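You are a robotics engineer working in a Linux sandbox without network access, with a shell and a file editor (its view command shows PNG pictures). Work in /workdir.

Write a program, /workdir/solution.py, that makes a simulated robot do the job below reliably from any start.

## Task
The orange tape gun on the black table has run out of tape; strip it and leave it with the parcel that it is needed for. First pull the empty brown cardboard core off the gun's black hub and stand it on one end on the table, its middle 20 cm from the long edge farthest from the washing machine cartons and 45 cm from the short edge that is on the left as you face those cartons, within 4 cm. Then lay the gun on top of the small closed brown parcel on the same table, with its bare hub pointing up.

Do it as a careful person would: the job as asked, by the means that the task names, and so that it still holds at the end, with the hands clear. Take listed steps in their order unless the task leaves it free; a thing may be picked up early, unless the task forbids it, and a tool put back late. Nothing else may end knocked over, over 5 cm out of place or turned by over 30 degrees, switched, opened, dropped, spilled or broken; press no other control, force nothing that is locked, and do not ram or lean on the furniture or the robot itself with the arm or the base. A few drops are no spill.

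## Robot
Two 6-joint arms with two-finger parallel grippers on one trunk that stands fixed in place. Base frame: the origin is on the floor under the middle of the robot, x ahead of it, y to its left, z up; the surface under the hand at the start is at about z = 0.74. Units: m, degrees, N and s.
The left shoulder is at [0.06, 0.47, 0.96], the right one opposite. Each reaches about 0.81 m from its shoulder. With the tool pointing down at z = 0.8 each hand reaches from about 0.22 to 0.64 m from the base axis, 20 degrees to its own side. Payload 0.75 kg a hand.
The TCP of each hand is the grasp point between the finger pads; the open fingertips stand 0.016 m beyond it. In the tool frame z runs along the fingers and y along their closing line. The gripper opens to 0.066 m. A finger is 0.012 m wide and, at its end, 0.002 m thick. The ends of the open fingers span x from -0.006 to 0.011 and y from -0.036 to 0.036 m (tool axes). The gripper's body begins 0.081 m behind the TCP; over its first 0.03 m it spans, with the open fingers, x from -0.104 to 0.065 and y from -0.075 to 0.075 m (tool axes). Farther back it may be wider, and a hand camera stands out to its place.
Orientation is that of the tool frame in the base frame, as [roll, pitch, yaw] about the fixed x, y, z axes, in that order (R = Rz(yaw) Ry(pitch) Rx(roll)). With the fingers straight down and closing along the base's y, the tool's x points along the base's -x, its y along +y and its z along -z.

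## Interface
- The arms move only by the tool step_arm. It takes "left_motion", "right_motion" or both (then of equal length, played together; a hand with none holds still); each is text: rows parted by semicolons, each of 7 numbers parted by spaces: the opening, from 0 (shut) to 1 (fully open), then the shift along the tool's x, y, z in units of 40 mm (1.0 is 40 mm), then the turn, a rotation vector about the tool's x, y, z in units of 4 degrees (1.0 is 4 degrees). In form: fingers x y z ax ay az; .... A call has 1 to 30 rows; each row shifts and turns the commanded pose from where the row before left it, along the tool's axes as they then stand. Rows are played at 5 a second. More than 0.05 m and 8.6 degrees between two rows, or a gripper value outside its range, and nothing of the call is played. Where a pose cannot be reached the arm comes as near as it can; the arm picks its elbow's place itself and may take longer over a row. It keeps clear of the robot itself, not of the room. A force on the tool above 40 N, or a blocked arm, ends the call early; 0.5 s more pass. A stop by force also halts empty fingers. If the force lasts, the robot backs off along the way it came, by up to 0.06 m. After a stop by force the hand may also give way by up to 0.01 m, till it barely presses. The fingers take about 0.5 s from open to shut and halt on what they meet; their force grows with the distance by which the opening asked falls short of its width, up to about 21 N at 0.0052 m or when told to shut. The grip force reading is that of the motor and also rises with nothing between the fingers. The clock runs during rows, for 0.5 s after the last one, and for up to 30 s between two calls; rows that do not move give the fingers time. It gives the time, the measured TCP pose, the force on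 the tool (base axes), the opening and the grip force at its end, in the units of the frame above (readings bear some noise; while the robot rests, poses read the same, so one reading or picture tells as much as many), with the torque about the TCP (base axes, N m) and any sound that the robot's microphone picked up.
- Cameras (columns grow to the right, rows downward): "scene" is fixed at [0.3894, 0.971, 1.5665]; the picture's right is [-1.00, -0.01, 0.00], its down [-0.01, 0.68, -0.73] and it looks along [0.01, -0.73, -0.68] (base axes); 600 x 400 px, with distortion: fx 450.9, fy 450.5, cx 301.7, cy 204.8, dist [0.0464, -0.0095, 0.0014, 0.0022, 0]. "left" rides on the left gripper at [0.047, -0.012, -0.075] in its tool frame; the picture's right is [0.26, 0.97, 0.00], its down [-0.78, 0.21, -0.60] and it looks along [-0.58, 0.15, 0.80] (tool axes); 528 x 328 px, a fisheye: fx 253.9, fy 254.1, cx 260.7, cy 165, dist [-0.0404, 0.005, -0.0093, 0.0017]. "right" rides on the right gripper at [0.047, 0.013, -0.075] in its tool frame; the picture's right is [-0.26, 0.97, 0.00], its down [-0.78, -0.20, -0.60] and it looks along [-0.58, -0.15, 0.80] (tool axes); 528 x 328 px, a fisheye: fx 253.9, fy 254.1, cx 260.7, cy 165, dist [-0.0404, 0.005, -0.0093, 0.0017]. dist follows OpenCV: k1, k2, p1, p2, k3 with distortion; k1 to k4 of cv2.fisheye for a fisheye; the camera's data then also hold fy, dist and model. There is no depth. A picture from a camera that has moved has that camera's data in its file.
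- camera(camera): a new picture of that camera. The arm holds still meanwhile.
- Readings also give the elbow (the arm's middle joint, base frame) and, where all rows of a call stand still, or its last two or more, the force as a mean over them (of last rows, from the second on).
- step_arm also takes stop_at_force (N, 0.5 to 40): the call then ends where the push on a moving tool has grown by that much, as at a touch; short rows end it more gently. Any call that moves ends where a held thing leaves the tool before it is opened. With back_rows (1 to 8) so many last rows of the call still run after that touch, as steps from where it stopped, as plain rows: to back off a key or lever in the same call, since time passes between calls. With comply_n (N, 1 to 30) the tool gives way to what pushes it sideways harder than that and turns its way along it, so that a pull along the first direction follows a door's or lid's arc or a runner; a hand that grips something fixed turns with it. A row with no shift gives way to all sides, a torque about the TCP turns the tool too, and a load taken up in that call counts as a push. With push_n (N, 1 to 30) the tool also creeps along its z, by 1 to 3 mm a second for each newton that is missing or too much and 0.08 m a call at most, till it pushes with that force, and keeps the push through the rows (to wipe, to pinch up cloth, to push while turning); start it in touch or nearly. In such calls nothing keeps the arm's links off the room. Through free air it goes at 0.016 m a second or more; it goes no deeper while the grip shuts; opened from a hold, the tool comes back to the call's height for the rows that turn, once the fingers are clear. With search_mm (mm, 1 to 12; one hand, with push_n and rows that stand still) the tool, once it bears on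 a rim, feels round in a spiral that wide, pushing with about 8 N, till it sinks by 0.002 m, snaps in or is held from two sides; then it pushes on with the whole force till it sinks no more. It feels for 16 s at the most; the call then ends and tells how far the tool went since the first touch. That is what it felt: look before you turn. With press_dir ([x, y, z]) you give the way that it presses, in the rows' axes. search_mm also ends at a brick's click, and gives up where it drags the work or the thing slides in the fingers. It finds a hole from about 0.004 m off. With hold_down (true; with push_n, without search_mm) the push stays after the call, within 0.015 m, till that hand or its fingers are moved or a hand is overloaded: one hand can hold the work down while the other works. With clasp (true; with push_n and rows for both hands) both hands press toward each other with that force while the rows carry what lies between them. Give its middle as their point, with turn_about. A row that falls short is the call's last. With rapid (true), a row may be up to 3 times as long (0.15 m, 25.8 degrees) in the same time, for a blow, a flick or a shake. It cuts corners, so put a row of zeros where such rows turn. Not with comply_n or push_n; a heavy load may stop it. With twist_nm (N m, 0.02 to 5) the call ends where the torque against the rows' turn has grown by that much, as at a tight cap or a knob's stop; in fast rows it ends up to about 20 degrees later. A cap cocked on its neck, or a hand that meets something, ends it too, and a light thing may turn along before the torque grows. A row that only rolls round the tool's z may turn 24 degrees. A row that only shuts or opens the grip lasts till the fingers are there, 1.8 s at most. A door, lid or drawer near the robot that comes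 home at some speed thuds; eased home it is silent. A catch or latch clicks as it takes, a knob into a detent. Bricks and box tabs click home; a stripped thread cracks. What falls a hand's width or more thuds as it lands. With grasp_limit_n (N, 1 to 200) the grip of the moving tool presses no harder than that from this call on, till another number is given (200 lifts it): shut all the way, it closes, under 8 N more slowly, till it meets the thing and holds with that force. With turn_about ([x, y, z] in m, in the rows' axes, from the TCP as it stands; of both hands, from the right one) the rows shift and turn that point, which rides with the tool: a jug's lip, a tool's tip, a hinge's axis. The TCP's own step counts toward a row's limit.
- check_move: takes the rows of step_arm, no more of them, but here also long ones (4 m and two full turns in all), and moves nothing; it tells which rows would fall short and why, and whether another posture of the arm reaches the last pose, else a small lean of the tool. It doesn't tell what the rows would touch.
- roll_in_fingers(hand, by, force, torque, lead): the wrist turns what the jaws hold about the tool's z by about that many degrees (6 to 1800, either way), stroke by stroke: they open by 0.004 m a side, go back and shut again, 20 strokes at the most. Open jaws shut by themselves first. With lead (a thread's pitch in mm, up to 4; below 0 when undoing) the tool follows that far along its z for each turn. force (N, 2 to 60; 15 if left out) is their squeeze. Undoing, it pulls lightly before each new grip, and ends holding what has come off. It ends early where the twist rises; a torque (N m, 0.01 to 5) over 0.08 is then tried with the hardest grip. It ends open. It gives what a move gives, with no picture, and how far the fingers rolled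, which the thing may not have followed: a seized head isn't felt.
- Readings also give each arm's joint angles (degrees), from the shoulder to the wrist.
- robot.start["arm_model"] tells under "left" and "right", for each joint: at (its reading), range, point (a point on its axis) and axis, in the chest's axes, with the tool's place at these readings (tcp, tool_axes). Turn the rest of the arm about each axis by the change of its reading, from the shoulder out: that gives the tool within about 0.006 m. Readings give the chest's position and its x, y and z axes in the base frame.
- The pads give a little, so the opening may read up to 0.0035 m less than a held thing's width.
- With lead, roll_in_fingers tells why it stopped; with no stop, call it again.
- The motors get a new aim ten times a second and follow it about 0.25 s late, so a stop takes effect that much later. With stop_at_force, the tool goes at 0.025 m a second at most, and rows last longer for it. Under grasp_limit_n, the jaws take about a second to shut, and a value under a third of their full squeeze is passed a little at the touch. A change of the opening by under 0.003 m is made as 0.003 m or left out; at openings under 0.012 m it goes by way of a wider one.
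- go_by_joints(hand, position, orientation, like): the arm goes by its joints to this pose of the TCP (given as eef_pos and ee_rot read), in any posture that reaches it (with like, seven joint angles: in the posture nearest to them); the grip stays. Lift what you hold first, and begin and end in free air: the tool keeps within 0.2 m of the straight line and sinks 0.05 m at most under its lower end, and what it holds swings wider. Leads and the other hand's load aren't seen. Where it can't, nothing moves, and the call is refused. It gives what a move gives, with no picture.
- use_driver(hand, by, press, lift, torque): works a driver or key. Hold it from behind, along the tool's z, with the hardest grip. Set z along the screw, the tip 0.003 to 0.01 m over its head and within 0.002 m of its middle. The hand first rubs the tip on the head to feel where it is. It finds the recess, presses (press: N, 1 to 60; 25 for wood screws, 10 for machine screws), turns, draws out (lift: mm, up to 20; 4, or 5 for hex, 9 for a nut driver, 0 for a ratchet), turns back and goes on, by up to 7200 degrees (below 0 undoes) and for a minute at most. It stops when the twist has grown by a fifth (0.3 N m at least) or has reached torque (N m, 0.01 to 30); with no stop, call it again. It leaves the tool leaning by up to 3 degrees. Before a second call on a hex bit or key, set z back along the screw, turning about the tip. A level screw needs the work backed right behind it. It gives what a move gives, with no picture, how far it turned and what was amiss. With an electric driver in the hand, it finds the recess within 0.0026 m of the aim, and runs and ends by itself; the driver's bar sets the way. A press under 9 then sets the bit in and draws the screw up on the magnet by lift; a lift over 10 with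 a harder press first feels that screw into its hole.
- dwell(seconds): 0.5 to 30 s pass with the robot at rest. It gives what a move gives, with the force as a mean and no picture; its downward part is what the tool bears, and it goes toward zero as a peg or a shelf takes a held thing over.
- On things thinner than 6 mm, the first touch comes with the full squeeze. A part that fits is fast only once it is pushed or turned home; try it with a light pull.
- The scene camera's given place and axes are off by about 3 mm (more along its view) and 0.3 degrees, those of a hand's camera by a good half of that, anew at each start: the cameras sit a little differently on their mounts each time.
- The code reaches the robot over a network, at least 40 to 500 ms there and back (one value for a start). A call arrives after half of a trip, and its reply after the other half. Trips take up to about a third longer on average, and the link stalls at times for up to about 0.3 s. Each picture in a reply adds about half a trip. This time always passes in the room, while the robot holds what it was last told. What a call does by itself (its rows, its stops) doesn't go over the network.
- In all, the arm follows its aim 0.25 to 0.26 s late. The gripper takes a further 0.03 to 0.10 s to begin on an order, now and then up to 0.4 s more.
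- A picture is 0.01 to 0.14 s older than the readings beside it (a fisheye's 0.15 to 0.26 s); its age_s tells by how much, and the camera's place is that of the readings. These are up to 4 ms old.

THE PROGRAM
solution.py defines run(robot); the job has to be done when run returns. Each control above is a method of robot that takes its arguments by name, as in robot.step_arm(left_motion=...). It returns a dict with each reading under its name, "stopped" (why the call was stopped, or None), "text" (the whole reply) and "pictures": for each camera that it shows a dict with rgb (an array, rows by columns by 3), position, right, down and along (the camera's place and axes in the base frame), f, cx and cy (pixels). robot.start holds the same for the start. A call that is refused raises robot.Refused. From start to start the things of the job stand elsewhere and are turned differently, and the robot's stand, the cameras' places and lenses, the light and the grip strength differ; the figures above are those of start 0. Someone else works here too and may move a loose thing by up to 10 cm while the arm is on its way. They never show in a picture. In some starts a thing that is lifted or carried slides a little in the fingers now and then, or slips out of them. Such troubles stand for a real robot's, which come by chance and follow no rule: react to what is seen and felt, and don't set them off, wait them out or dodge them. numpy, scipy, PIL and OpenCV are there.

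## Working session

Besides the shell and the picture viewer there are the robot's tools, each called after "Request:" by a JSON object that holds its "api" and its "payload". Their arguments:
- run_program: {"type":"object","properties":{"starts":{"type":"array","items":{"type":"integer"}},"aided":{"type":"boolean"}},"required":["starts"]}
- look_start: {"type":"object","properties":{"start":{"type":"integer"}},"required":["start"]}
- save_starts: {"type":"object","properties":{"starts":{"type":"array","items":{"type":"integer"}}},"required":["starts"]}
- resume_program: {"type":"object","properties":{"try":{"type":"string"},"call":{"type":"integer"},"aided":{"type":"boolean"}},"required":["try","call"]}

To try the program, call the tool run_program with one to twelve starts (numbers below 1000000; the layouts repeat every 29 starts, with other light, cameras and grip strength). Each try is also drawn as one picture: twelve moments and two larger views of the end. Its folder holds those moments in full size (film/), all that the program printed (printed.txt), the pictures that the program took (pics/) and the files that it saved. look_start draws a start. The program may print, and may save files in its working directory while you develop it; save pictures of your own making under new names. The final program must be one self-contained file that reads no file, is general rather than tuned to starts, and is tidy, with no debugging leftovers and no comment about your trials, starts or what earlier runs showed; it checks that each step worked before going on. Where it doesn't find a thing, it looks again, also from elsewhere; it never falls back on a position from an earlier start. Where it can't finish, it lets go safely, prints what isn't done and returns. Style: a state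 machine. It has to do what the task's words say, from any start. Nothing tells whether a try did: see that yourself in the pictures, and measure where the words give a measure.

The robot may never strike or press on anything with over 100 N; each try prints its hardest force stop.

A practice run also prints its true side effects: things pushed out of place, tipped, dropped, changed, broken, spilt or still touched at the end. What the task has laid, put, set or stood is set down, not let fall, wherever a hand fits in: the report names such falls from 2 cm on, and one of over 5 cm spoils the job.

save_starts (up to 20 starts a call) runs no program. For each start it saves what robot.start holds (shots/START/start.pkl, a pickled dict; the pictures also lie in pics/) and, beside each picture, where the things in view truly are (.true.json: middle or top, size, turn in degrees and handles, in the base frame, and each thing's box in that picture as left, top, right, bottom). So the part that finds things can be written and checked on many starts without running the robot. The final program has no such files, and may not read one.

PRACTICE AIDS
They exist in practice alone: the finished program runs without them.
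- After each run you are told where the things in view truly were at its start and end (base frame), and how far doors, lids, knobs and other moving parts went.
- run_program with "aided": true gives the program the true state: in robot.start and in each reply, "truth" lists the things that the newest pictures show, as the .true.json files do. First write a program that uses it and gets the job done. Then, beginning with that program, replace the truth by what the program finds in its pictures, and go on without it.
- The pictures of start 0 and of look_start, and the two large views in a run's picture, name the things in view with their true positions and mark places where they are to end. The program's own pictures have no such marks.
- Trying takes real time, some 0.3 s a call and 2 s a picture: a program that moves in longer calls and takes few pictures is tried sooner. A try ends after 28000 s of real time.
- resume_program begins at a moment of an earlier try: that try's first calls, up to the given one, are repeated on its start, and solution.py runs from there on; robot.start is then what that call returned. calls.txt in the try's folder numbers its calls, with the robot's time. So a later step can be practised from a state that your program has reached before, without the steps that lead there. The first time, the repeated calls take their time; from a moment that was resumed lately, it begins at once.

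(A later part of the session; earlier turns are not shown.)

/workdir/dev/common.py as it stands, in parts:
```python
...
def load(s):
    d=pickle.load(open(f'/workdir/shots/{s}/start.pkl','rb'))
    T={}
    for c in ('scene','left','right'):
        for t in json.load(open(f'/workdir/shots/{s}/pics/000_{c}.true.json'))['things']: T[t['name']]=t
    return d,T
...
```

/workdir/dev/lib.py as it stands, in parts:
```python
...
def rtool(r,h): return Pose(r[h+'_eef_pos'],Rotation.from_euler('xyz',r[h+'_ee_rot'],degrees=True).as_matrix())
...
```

```bash
cd /workdir; cat dev/lib.py dev/t_tube.py; ls runs/020_start19; cat runs/020_start19/trace.txt | cut -c1-220
```

```text
import sys,pickle,glob,time; sys.path.insert(0,'/workdir/dev')
exec(''.join(open(f).read() for f in sorted(glob.glob('/workdir/src/[a-z]_*.py'))))
np.set_printoptions(precision=1,suppress=True,linewidth=170)
def rtool(r,h): return Pose(r[h+'_eef_pos'],Rotation.from_euler('xyz',r[h+'_ee_rot'],degrees=True).as_matrix())
def getlog(r): return pickle.load(open(glob.glob('/workdir/runs/%s'%r.replace('/','_start'))[0]+'/log.pkl','rb'))
exec(open('dev/lib.py').read())
def pic_of(c):
    cam=c['cam'];p=Picture(c['pictures'][cam])
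    if cam=='scene': p.camera=p.camera.shifted(c['shift']);return p
    t=rtool(c['state'],cam);L=c['lean'][cam];t=Pose(t.p,L@t.R)
    p.camera=p.camera.turned(L,t.p).shifted(-t.R@c['mount'][cam]);p.mask_fingers(t,c['state'][cam+'_width']);return p
def draw(p,s,col):
    im=np.ascontiguousarray(p.data['rgb'][:,:,::-1]);im=(255*(im/255.)**.75).astype(np.uint8)
    e=s.shape.edges_from(s.pose.inverse().apply(p.camera.p))
    for u in p.project(s.pose.apply(e[:,:3])): cv2.circle(im,tuple(int(x*4) for x in u),4,col,-1,shift=2)
    return cv2.resize(im,(528,328))
if __name__=='__main__':
  ims=[]
  for a in sys.argv[1:]:
    r,sel=a.split(':');log=getlog(r)
    for i in (map(int,sel.split(',')) if ',' in sel else range(*map(int,sel.split('-')))):
        c=log[i];p=pic_of(c);T={t['name']:t for t in c['truth']};t=T.get('empty tape core')
        par=Pose(*c['layout']['parcel']);roll=Pose(*c['layout']['roll']);tab=Pose(*c['layout']['table'])
        p.mask_balls(roll.carry([[0,0,.045,.065]]))
        p.mask_hull(par.apply(PARCEL_CORNERS))
        t0=time.time()
        M=np.array([(x,y,z) for x in np.arange(.17,.76,.01) for y in np.arange(-.5,.6,.01) for z in (.042,.08,.11)])+[0,0,tab.p[2]]
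        s=p.locate_tube(M);m=s.pose.apply(CORE_MIDDLE)
        tl=min(s.pose.tilt,180-s.pose.tilt)
        print(r,i,c['cam'],'m%.2f s%.2f c%.2f'%(s.match,s.seen,s.colour),'ok ' if s.good else 'BAD','tilt %.0f'%tl,'az %.0f'%(angle_of(*(s.pose.R[1::-1,2]*np.sign(s.pose.R[2,2])))%180),*([t['tilt'],(m-t['centre'])*1000] if t else []),'%.1fs'%(time.time()-t0))
        im=draw(p,s,(0,255,0) if s.good else (0,0,255));cv2.putText(im,'%s:%d'%(r,i),(5,20),0,0.6,(0,255,255),2);ims.append(im)
  ims=ims[:12]
  while len(ims)%3: ims.append(ims[0]*0)
  cv2.imwrite('dev/z.png',np.vstack([np.hstack(ims[i:i+3]) for i in range(0,len(ims),3)]))
calls.txt
film
film.png
log.pkl
pics
printed.txt
solution.py
trace.txt
== survey t0 call 0 shift [0. 0. 0.]
  pic 1 scene t9 ('core', [0.497, -0.227, 0.783], 60.0, 0) ('gun', [0.587, -0.266, 0.782], -90.0, 0) ('parcel', [0.706, 0.178, 0.8], 140.0, 0)
      locate table [ 601.7 -104.5  740. ] yaw 0 tilt 0.0 m0.87 s0.43 c1.28 ok
      locate roll [ 512.9 -464.8  740. ] yaw -0 tilt 0.0 m1.00 s1.00 c1.05 ok
      locate parcel [703.5 173.2 740. ] yaw 141 tilt 0.0 m0.84 s0.74 c1.01 ok
      locate gun [591.2   2.3 860. ] yaw 75 tilt 0.0 m0.20 s0.17 c0.11 BAD
      locate gun* [901.5  70.1 886.6] yaw -145 tilt 0.0 m0.23 s0.21 c0.11 BAD
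      locate gun [ 492.6 -230.9  740. ] yaw -0 tilt 0.0 m0.95 s0.81 c0.91 ok
      locate gun* [ 483.3 -265.8  766.6] yaw 20 tilt 0.0 m0.63 s0.54 c0.56 ok
   cpu 5.3
== choose t9 call 3 shift [0. 0. 0.]
     spot_risk 37.36
     plan_spot 0.95 [290. -60. 740.] 0
   cpu 6.8
== pick_gun t9 call 3 shift [0. 0. 0.]
  pic 2 right t27 ('core', [0.497, -0.227, 0.783], 60.0, 0) ('gun', [0.587, -0.266, 0.782], -90.0, 0) ('parcel', [0.706, 0.178, 0.8], 140.0, 0)
      locate gun [ 495.5 -225.3  750.1] yaw -0 tilt 3.2 m0.84 s0.51 c0.45 ok
      locate gun* [ 495.4 -225.3  750.3] yaw -0 tilt 14.6 m0.83 s0.51 c0.41 BAD
  pic 3 scene t27 ('core', [0.497, -0.227, 0.783], 60.0, 0) ('gun', [0.587, -0.266, 0.782], -90.0, 0) ('parcel', [0.706, 0.178, 0.8], 140.0, 0)
      relocate parcel [712.7 174.6 744.3] yaw 140 tilt 0.0 m0.85 s0.75 c0.00 ok
      relocate roll [ 521.6 -463.4  744.3] yaw -0 tilt 0.0 m0.99 s0.96 c0.00 ok
  pic 4 right t31 ('core', [0.497, -0.227, 0.783], 60.0, 0) ('gun', [0.587, -0.266, 0.782], -90.0, 0) ('parcel', [0.706, 0.178, 0.8], 140.0, 0)
      track gun [ 501.8 -229.5  744.2] yaw -0 tilt 0.1 m0.84 s0.41 c0.00 ok
     lower right [-0.2 -1.  -0.1] F [-5.6 -2.6  6. ] q [ 12.  53.  58.  34.  71. -95.]
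     set_opening right (0,) w 0.0123 [ 587.4 -251.9  819.2] F [ 7.5 -0.1  7.8]
     hold right 0.0123 [ 587.4 -251.9  819.2] F [ 7.5 -0.1  7.8]
== shift_gun t37 call 11 shift [8.8 1.5 4.3]
     hold right 0.0123 [376.2 -85.4 814.9] F [15.9 11.6 -9.4]
     set_opening right (0.034,) w 0.0343 [376.2 -84.1 818.5] F [11.3  7.5 -6.9]
== survey t51 call 15 shift [8.8 1.5 4.3]
  pic 5 scene t56 ('core', [0.281, -0.06, 0.782], 61.0, 0) ('gun', [0.371, -0.096, 0.782], -89.0, 0) ('parcel', [0.706, 0.178, 0.8], 140.0, 0)
      locate roll [ 521.7 -463.5  744.3] yaw -0 tilt 0.0 m1.00 s1.00 c1.04 ok
      relocate parcel [712.1 175.1 744.3] yaw 141 tilt 0.0 m0.87 s0.77 c0.00 ok
      locate gun [599.8   2.1 864.3] yaw 75 tilt 0.0 m0.21 s0.18 c0.13 BAD
      locate gun* [574.3  54.2 890.9] yaw 57 tilt 0.0 m0.29 s0.21 c0.12 BAD
      locate gun [282.9 -61.1 744.3] yaw 0 tilt 0.0 m0.81 s0.68 c0.79 ok
      locate gun* [ 242.  -114.5  770.9] yaw 24 tilt 0.0 m0.49 s0.43 c0.53 BAD
   cpu 4.7
== choose t56 call 17 shift [8.8 1.5 4.3]
     spot_risk 0.61
     plan_spot 0.81 [290.  -60.  744.3] 0
   cpu 6.6
== pin_gun t56 call 17 shift [8.8 1.5 4.3]
     plan_pull 0.16
  pic 6 left t75 ('core', [0.281, -0.06, 0.782], 61.0, 0) ('gun', [0.371, -0.096, 0.782], -89.0, 0) ('parcel', [0.706, 0.178, 0.8], 140.0, 0)
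      locate gun [276.6 -59.  742.5] yaw -1 tilt 0.9 m0.87 s0.56 c0.56 ok
      locate gun* [278.1 -45.9 773. ] yaw -9 tilt 6.7 m0.34 s0.20 c0.46 BAD
  pic 7 scene t75 ('core', [0.281, -0.06, 0.782], 61.0, 0) ('gun', [0.371, -0.096, 0.782], -89.0, 0) ('parcel', [0.706, 0.178, 0.8], 140.0, 0)
      relocate parcel [706.6 175.6 742. ] yaw 141 tilt 0.0 m0.85 s0.76 c0.00 ok
      relocate roll [ 516.1 -462.7  742. ] yaw -0 tilt 0.0 m1.00 s1.00 c0.00 ok
  pic 8 right t82 ('core', [0.281, -0.06, 0.782], 61.0, 0) ('gun', [0.371, -0.096, 0.782], -89.0, 0) ('parcel', [0.706, 0.178, 0.8], 140.0, 0)
      locate gun [286.4 -66.  740.8] yaw -0 tilt 1.2 m0.90 s0.74 c0.79 ok
      locate gun* [278.7 -93.3 774.1] yaw 11 tilt 2.6 m0.39 s0.31 c0.53 BAD
  pic 9 right t86 ('core', [0.281, -0.06, 0.782], 61.0, 0) ('gun', [0.371, -0.096, 0.782], -89.0, 0) ('parcel', [0.706, 0.178, 0.8], 140.0, 0)
      track gun [287.1 -60.6 742. ] yaw -0 tilt 0.5 m0.86 s0.20 c0.00 ok
     lower right [ 0.2 -0.5  0.4] F [-9.7 -7.7  4.3] q [ 36.  15. 124.  59.  35. -57.]
     press_down right (15,) w 0.0 [ 326.  -154.4  844.4] F [-11.4 -10.   20.6]
   cpu 6.2
== pinch_core t94 call 27 shift [3.2 2.2 2. ]
  pic 10 left t94 ('core', [0.284, -0.054, 0.782], 61.0, 0) ('gun', [0.374, -0.091, 0.782], -89.0, 0) ('parcel', [0.706, 0.178, 0.8], 140.0, 0)
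      locate gun [281.9 -51.4 743.1] yaw -2 tilt 0.7 m0.83 s0.55 c0.50 ok
      locate gun* [283.5 -59.2 740.8] yaw -3 tilt 11.7 m0.39 s0.25 c0.37 BAD
  pic 11 left t104 ('core', [0.285, -0.053, 0.782], 61.0, 0) ('gun', [0.375, -0.09, 0.782], -89.0, 0) ('parcel', [0.706, 0.178, 0.8], 140.0, 0)
      track core [283.4 -50.9 749.6] yaw -1 tilt 0.1 m0.99 s0.58 c0.00 ok
     lower left [-0.  -2.3  2. ] F [ 2.4 -7.8  9.8] q [-64.  44.  66.  -1.  70. -62.]
     set_opening left (0,) w 0.0032 [289.  -12.6 830.5] F [ 0.6 -3.   8.1]
     hold left 0.0032 [289.  -12.6 830.5] F [ 0.6 -3.   8.1]
== pull_core t113 call 37 shift [3.2 2.2 2. ]
     hold left 0.0032 [289.3 -10.4 835.5] F [  0.5  -1.2 -12.5]
     hold left 0.0032 [289.4 -11.  849.9] F [  0.6   0.6 -12. ]
     hold left 0.0032 [289.2 -12.1 864.3] F [  0.6   2.3 -10.3]
     hold left 0.0032 [289.7 -12.8 877. ] F [  1.6  -0.5 -10.9]
     hold left 0.0032 [287.7 -14.9 897.5] F [ 0.8 -0.7 -8.6]
     hold left 0.0032 [288.9 -12.7 912.3] F [ 1.5 -3.9 -6.6]
     hold left 0.0032 [288.3 -11.9 925.9] F [ 0.2  0.3 -8.3]
     hold left 0.0032 [288.8 -14.2 932.6] F [-9.5 21.3 -4.3]
     set_opening right (0,) w 0.0 [ 327.8 -152.   844.3] F [-4.  -4.1 19.4]
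== stand_core t128 call 47 shift [3.2 2.2 2. ]
     plan_core_place 0.03
     plan_stand 0.04
   STOP 140.4 stopped in row 8 (left hand): the held thing left the tool; the commanded pose is now the measured one
   SETBACK stopped in row 8 (left hand): the held thing left the tool; the commanded pose is now the measured one
== recover t140 call 50 shift [3.2 2.2 2. ]
== clear_hands t140 call 50 shift [3.2 2.2 2. ]
     set_opening left (0.022,) w 0.0221 [393.8  81.  902. ] F [ 4.3 -2.8  0.3]
== survey t144 call 52 shift [3.2 2.2 2. ]
  pic 12 scene t150 ('core', [0.406, 0.04, 0.776], 83.0, 0) ('gun', [0.376, -0.09, 0.782], -89.0, 0) ('parcel', [0.706, 0.178, 0.8], 140.0, 0)
      locate roll [ 516.  -462.6  742. ] yaw -0 tilt 0.0 m1.00 s1.00 c1.04 ok
      relocate parcel [706.8 175.6 742. ] yaw 140 tilt 0.0 m0.82 s0.73 c0.00 ok
      locate gun [582.8  39.3 862. ] yaw 44 tilt 0.0 m0.30 s0.22 c0.10 BAD
      locate gun* [588.8  14.7 888.6] yaw 45 tilt 0.0 m0.17 s0.12 c0.10 BAD
      locate gun [283.1 -52.3 742. ] yaw 1 tilt 0.0 m0.83 s0.63 c0.62 ok
      locate gun* [ 383.1 -218.   768.6] yaw 121 tilt 0.0 m0.45 s0.29 c0.62 BAD
   cpu 4.6
== search t150 call 54 shift [3.2 2.2 2. ]
     plan_view 0.01
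  pic 13 right t159 ('core', [0.406, 0.04, 0.776], 83.0, 0) ('gun', [0.376, -0.09, 0.782], -89.0, 0) ('parcel', [0.706, 0.178, 0.8], 140.0, 0)
      locate_tube core [ 524.1 -474.4  779.6] yaw 92 tilt 102.3 m0.83 s0.10 c0.23 BAD
  pic 14 left t165 ('core', [0.406, 0.04, 0.776], 83.0, 0) ('gun', [0.376, -0.09, 0.782], -89.0, 0) ('parcel', [0.706, 0.178, 0.8], 140.0, 0)
      locate_tube core [854.4 337.2 853.4] yaw -111 tilt 73.9 m0.29 s0.11 c0.67 BAD
  pic 15 left t172 ('core', [0.406, 0.04, 0.776], 83.0, 0) ('gun', [0.376, -0.09, 0.782], -89.0, 0) ('parcel', [0.706, 0.178, 0.8], 140.0, 0)
      locate_tube core [407.   34.1 746.5] yaw 120 tilt 1.4 m0.72 s0.61 c0.85 ok
   cpu 4.7
== choose t172 call 61 shift [3.2 2.2 2. ]
     spot_risk 0.47
== pick_core t181 call 62 shift [3.2 2.2 2. ]
     plan_take_core 0.09
  pic 16 left t186 ('core', [0.406, 0.04, 0.776], 83.0, 0) ('gun', [0.376, -0.09, 0.782], -89.0, 0) ('parcel', [0.706, 0.178, 0.8], 140.0, 0)
      track core [407.3  40.2 741.3] yaw 120 tilt 1.2 m0.90 s0.66 c0.00 ok
  pic 17 scene t186 ('core', [0.406, 0.04, 0.776], 83.0, 0) ('gun', [0.376, -0.09, 0.782], -89.0, 0) ('parcel', [0.706, 0.178, 0.8], 140.0, 0)
      relocate parcel [706.8 175.5 742. ] yaw 141 tilt 0.0 m0.83 s0.74 c0.00 ok
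      relocate roll [ 516.  -462.6  742. ] yaw -0 tilt 0.0 m1.00 s1.00 c0.00 ok
      relocate core [402.7  41.  742. ] yaw 120 tilt 0.0 m0.88 s0.88 c0.00 ok
  pic 18 left t189 ('core', [0.406, 0.04, 0.776], 83.0, 0) ('gun', [0.376, -0.09, 0.782], -89.0, 0) ('parcel', [0.706, 0.178, 0.8], 140.0, 0)
      track core [406.5  40.5 739.4] yaw 120 tilt 1.2 m0.81 s0.43 c0.00 ok
     lower left [-0.1 -0.5  0.2] F [ 2.7 -1.9  5. ] q [-50.  41.  76.  -1.  63. -79.]
     set_opening left (0,) w 0.0034 [388.8  77.9 808.1] F [-1.1  2.8  4. ]
     hold left 0.0034 [388.8  77.9 808.1] F [-1.1  2.8  4. ]
     hold left 0.0034 [389.8  76.6 843.9] F [ 2.1  0.5 -7.9]
== stand_core t196 call 71 shift [3.2 2.2 2. ]
     plan_core_place 0.05
     plan_stand 0.03
  pic 19 scene t198 ('core', [0.402, 0.046, 0.803], 82.0, 0) ('gun', [0.376, -0.09, 0.782], -89.0, 0) ('parcel', [0.706, 0.178, 0.8], 140.0, 0)
      relocate parcel [707.  175.1 742. ] yaw 141 tilt 0.0 m0.82 s0.73 c0.00 ok
      relocate roll [ 516.  -462.7  742. ] yaw -0 tilt 0.0 m1.00 s1.00 c0.00 ok
  pic 20 left t198 ('core', [0.402, 0.046, 0.803], 82.0, 0) ('gun', [0.376, -0.09, 0.782], -89.0, 0) ('parcel', [0.706, 0.178, 0.8], 140.0, 0)
      inhand m0.81 s0.34 [-1.2 -2.  -1.1] [ 1.6 -0.2 -0. ]
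     hold left 0.0034 [383.7  85.  824. ] F [-0.8 -0.4  3.6]
     lower left [ 0.9 -2.1  0.9] F [-10.5  12.7   2.6] q [-50.  40.  77.  -1.  63. -79.]
     sink left () w 0.0034 [384.4  81.6 809.4] F [ 2.6 -2.7 21.5]
     hold left 0.0034 [384.4  81.6 809.4] F [ 2.6 -2.7 21.5]
     set_opening left (0.024,) w 0.0244 [384.6  81.7 809.5] F [ 2.2 -3.2  0.2]
== survey t209 call 81 shift [3.2 2.2 2. ]
  pic 21 scene t214 ('core', [0.403, 0.045, 0.776], 81.0, 0) ('gun', [0.376, -0.09, 0.782], -89.0, 0) ('parcel', [0.706, 0.178, 0.8], 140.0, 0)
      locate roll [ 516.1 -462.6  742. ] yaw -0 tilt 0.0 m1.00 s1.00 c1.04 ok
      relocate parcel [706.9 175.4 742. ] yaw 140 tilt 0.0 m0.86 s0.76 c0.00 ok
      locate gun [612.5  13.8 862. ] yaw 44 tilt 0.0 m0.31 s0.23 c0.10 BAD
      locate gun* [563.1  70.4 888.6] yaw 29 tilt 0.0 m0.24 s0.17 c0.10 BAD
      locate gun [283.1 -52.  742. ] yaw 1 tilt 0.0 m0.82 s0.63 c0.63 ok
      locate gun* [ 373.7 -214.7  768.6] yaw 115 tilt 0.0 m0.51 s0.36 c0.61 BAD
      relocate core [400.4  45.3 742. ] yaw 0 tilt 0.0 m1.00 s1.00 c0.00 ok
== choose t214 call 83 shift [3.2 2.2 2. ]
     spot_risk 0.42
== lift_gun t214 call 83 shift [3.2 2.2 2. ]
     plan_lift 0.42
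  pic 22 left t221 ('core', [0.403, 0.045, 0.776], 81.0, 0) ('gun', [0.376, -0.09, 0.782], -89.0, 0) ('parcel', [0.706, 0.178, 0.8], 140.0, 0)
      locate gun [287.5 -50.1 739. ] yaw -1 tilt 1.8 m0.80 s0.63 c0.53 ok
      locate gun* [280.1 -12.4 754.3] yaw -13 tilt 9.3 m0.33 s0.23 c0.51 BAD
  pic 23 scene t221 ('core', [0.403, 0.045, 0.776], 81.0, 0) ('gun', [0.376, -0.09, 0.782], -89.0, 0) ('parcel', [0.706, 0.178, 0.8], 140.0, 0)
      relocate parcel [706.3 176.1 740.9] yaw 140 tilt 0.0 m0.82 s0.73 c0.00 ok
      relocate roll [ 515.5 -461.8  740.9] yaw -0 tilt 0.0 m1.00 s1.00 c0.00 ok
      relocate core [399.7  46.3 740.9] yaw 0 tilt 0.0 m0.97 s0.94 c0.00 ok
  pic 24 left t226 ('core', [0.403, 0.045, 0.776], 81.0, 0) ('gun', [0.376, -0.09, 0.782], -89.0, 0) ('parcel', [0.706, 0.178, 0.8], 140.0, 0)
      track gun [284.6 -48.5 741. ] yaw -1 tilt 0.2 m0.80 s0.57 c0.00 ok
     lower left [0.1 0.4 0.2] F [-9.9 14.6  2.4] q [-55.  46.  74. -33.  32.  54.]
     set_opening left (0,) w 0.0129 [370.8 -70.7 815.8] F [-10.6  16.7   3.4]
     hold left 0.0129 [370.8 -70.7 815.8] F [-10.6  16.7   3.4]
     hold left 0.0127 [367.5 -66.4 824.6] F [  6.7  -7.2 -13.2]
== lay_gun t233 call 92 shift [2.7 3.1 0.9]
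     plan_lay 0.21
  pic 25 scene t253 ('core', [0.403, 0.045, 0.776], 81.0, 0) ('gun', [0.677, 0.225, 0.941], -13.0, 3) ('parcel', [0.706, 0.178, 0.8], 140.0, 0)
      relocate parcel [706.9 175.3 740.9] yaw 141 tilt 0.0 m0.73 s0.57 c0.00 ok
      relocate roll [ 515.6 -461.7  740.9] yaw -0 tilt 0.0 m1.00 s1.00 c0.00 ok
      relocate core [400.   45.9 740.9] yaw 0 tilt 0.0 m1.00 s1.00 c0.00 ok
     hold left 0.0127 [657.8 229.7 972.3] F [-22.8  10.5  -9.1]
     lower left [ 0.6  0.1 -1.6] F [ 1.9 -1.4  1.3] q [-24.  39.  62.  11.  44. -20.]
     sink left () w 0.0127 [660.5 229.8 933.3] F [ 9.9 -5.4  8.4]
== flatten_gun t258 call 104 shift [2.7 3.1 0.9]
     set_opening left (0.022,) w 0.0226 [660.5 229.5 933.5] F [ 7.1 -2.8  2.3]
     set_opening left (0.034,) w 0.0338 [653.5 213.3 933.6] F [ 6.2 -3.4  2.6]
== check_gun t267 call 108 shift [2.7 3.1 0.9]
     set_opening left (0.066,) w 0.0657 [634.2 211.2 996. ] F [-0.9  0.5 -7.4]
  pic 26 left t268 ('core', [0.403, 0.045, 0.776], 81.0, 0) ('gun', [0.676, 0.214, 0.902], -13.0, 0) ('parcel', [0.706, 0.178, 0.8], 140.0, 0)
      locate gun [614.9 141.3 856.3] yaw 75 tilt 1.9 m0.71 s0.54 c0.41 ok
      locate gun* [614.  142.4 856.6] yaw 74 tilt 18.2 m0.69 s0.52 c0.43 BAD
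== survey t268 call 110 shift [2.7 3.1 0.9]
  pic 27 scene t280 ('core', [0.403, 0.045, 0.776], 81.0, 0) ('gun', [0.676, 0.214, 0.902], -13.0, 0) ('parcel', [0.706, 0.178, 0.8], 140.0, 0)
      locate roll [ 515.6 -461.8  740.9] yaw -0 tilt 0.0 m1.00 s1.00 c1.04 ok
      relocate parcel [706.6 174.5 740.9] yaw 141 tilt 0.0 m0.61 s0.55 c0.00 ok
      locate gun [619.5 132.5 860.9] yaw 78 tilt 0.0 m0.79 s0.66 c0.65 ok
      locate gun* [624.2 112.2 887.4] yaw 70 tilt 0.0 m0.52 s0.30 c0.58 BAD
      locate gun [553.5 372.9 740.9] yaw 83 tilt 0.0 m0.69 s0.41 c0.50 ok
      locate gun* [471.7 414.6 767.4] yaw 67 tilt 0.0 m0.54 s0.23 c0.55 BAD
      relocate core [400.   46.1 740.9] yaw 0 tilt 0.0 m1.00 s1.00 c0.00 ok
== choose t280 call 113 shift [2.7 3.1 0.9]
== finish t280 call 113 shift [2.7 3.1 0.9]
  pic 28 scene t280 ('core', [0.403, 0.045, 0.776], 81.0, 0) ('gun', [0.676, 0.214, 0.902], -13.0, 0) ('parcel', [0.706, 0.178, 0.8], 140.0, 0)
      relocate parcel [708.  175.5 740.9] yaw 140 tilt 0.0 m0.71 s0.46 c0.00 ok
      relocate roll [ 515.5 -461.8  740.9] yaw -0 tilt 0.0 m1.00 s1.00 c0.00 ok
      relocate core [399.9  46.1 740.9] yaw 0 tilt 0.0 m1.00 s1.00 c0.00 ok
SEQ survey choose pick_gun shift_gun survey choose pin_gun pinch_core pull_core stand_core! recover clear_hands survey search choose pick_core stand_core survey choose lift_gun lay_gun flatten_gun check_gun survey choose
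```

```bash
cd /workdir; cat > dev/x1.py <<'E'
exec(open('dev/lib.py').read())
import re
for run in sorted(glob.glob('runs/01[2-9]_*')+glob.glob('runs/020_*')):
    try: log=pickle.load(open(run+'/log.pkl','rb'));t=open(run+'/trace.txt').read()
    except OSError: continue
    out=[]
    for c in log[1:]:
        if c.get('st') in('stand_core','set_core','place_core') and 'truth' in c:
            T={x['name']:x for x in c['truth']};k=T.get('empty tape core')
            if k:
                tool=rtool(c['state'],'left');out.append('dz %.0f tilt %s'%((tool.p[2]-k['centre'][2])*1000,k['tilt']))
        if c.get('st')=='lay_gun' and 'truth' in c:
            T={x['name']:x for x in c['truth']};k=T.get('orange tape gun')
            if k: out.append('GUN dz %.0f tilt %s'%((rtool(c['state'],'left').p[2]-k['centre'][2])*1000,k['tilt']))
    print(run[5:],out,re.findall(r'STOP (\S+) stopped.*left the tool',t))
E
python3 dev/x1.py; cat runs/020_start19/printed.txt; sed -n 45,56p runs/020_start19/calls.txt | cut -c1-250
```

```text
012_start3 ['dz 51 tilt 1', 'dz 50 tilt 1', 'dz 93 tilt 0', 'GUN dz 36 tilt 4', 'GUN dz 36 tilt 4'] []
012_start40 [] []
012_start42 [] []
012_start47 [] []
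012_start52 [] []
012_start53 ['dz 40 tilt 1', 'dz 40 tilt 0', 'dz 101 tilt 0', 'GUN dz 29 tilt 8', 'GUN dz 29 tilt 8'] []
013_start10 ['dz 47 tilt 0', 'dz 47 tilt 0', 'dz 94 tilt 0', 'GUN dz 41 tilt 35', 'GUN dz 41 tilt 35'] []
013_start11 ['dz 52 tilt 1', 'dz 51 tilt 1', 'dz 95 tilt 0'] []
013_start12 ['dz 143 tilt 2'] ['83.7']
013_start13 ['dz 46 tilt 2', 'dz 46 tilt 3', 'dz 100 tilt 0', 'GUN dz 28 tilt 12', 'GUN dz 28 tilt 12'] []
013_start14 [] ['114.2']
013_start15 ['dz 47 tilt 1', 'dz 46 tilt 1', 'dz 101 tilt 0', 'GUN dz 32 tilt 5', 'GUN dz 32 tilt 5'] []
013_start16 ['dz 47 tilt 7', 'dz 46 tilt 7', 'dz 99 tilt 0', 'GUN dz 27 tilt 3', 'GUN dz 27 tilt 3'] []
013_start17 ['dz 49 tilt 1', 'dz 49 tilt 1', 'dz 100 tilt 0', 'GUN dz 31 tilt 13', 'GUN dz 31 tilt 13'] []
013_start5 ['dz 49 tilt 1', 'dz 48 tilt 1', 'dz 99 tilt 0', 'GUN dz 33 tilt 5', 'GUN dz 33 tilt 5'] []
013_start6 ['dz 49 tilt 1', 'dz 48 tilt 1', 'dz 107 tilt 0'] []
013_start7 ['dz 47 tilt 1', 'dz 46 tilt 1', 'dz 97 tilt 0', 'GUN dz 36 tilt 8', 'GUN dz 36 tilt 8'] []
013_start9 ['dz 47 tilt 1', 'dz 47 tilt 1', 'dz 97 tilt 0', 'GUN dz 35 tilt 12', 'GUN dz 36 tilt 12'] []
016_start13 ['dz 46 tilt 1', 'GUN dz 31 tilt 12'] []
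016_start18 ['dz 47 tilt 1', 'GUN dz 29 tilt 6', 'GUN dz 29 tilt 7', 'GUN dz 28 tilt 6', 'GUN dz 29 tilt 3', 'GUN dz 29 tilt 3'] []
016_start5 ['dz 45 tilt 1', 'GUN dz 31 tilt 30'] []
016_start6 [] []
019_start10 [] ['125.5']
019_start11 ['dz 46 tilt 1', 'GUN dz 34 tilt 28'] []
019_start12 ['dz 49 tilt 1', 'GUN dz 26 tilt 11'] []
019_start14 ['dz 50 tilt 52'] ['121.6']
019_start18 ['dz 45 tilt 1', 'GUN dz 29 tilt 4'] []
019_start19 [] ['121.2']
019_start5 ['dz 42 tilt 1', 'GUN dz 32 tilt 28'] ['121.9']
019_start6 ['dz 50 tilt 1', 'GUN dz 34 tilt 4', 'GUN dz 32 tilt 1', 'GUN dz 32 tilt 3'] []
020_start10 ['dz 42 tilt 2', 'dz 42 tilt 2', 'GUN dz 34 tilt 4'] ['111.0', '236.7']
020_start13 ['dz 46 tilt 3', 'dz 46 tilt 3', 'GUN dz 33 tilt 6'] []
020_start14 ['dz 39 tilt 0', 'dz 39 tilt 0', 'GUN dz 40 tilt 23'] ['122.9']
020_start19 ['dz 34 tilt 0', 'dz 34 tilt 0', 'GUN dz 31 tilt 3'] ['140.4']
020_start5 ['dz 36 tilt 1', 'dz 36 tilt 1', 'GUN dz 33 tilt 3'] ['107.1']
020_start6 ['dz 50 tilt 1', 'dz 50 tilt 1', 'GUN dz 34 tilt 2'] []
Setback in stand_core: stopped in row 8 (left hand): the held thing left the tool; the commanded pose is now the measured one
Done: the core stands on its place and the gun lies on the parcel.
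45 124.1 s step_arm
46 125.3 s step_arm
47 127.5 s step_arm
48 131.5 s step_arm
49 137.6 s step_arm
50 140.4 s step_arm
51 141.8 s step_arm
52 143.8 s step_arm
53 150.2 s step_arm
54 150.5 s camera
55 159.0 s step_arm
56 159.3 s camera
```

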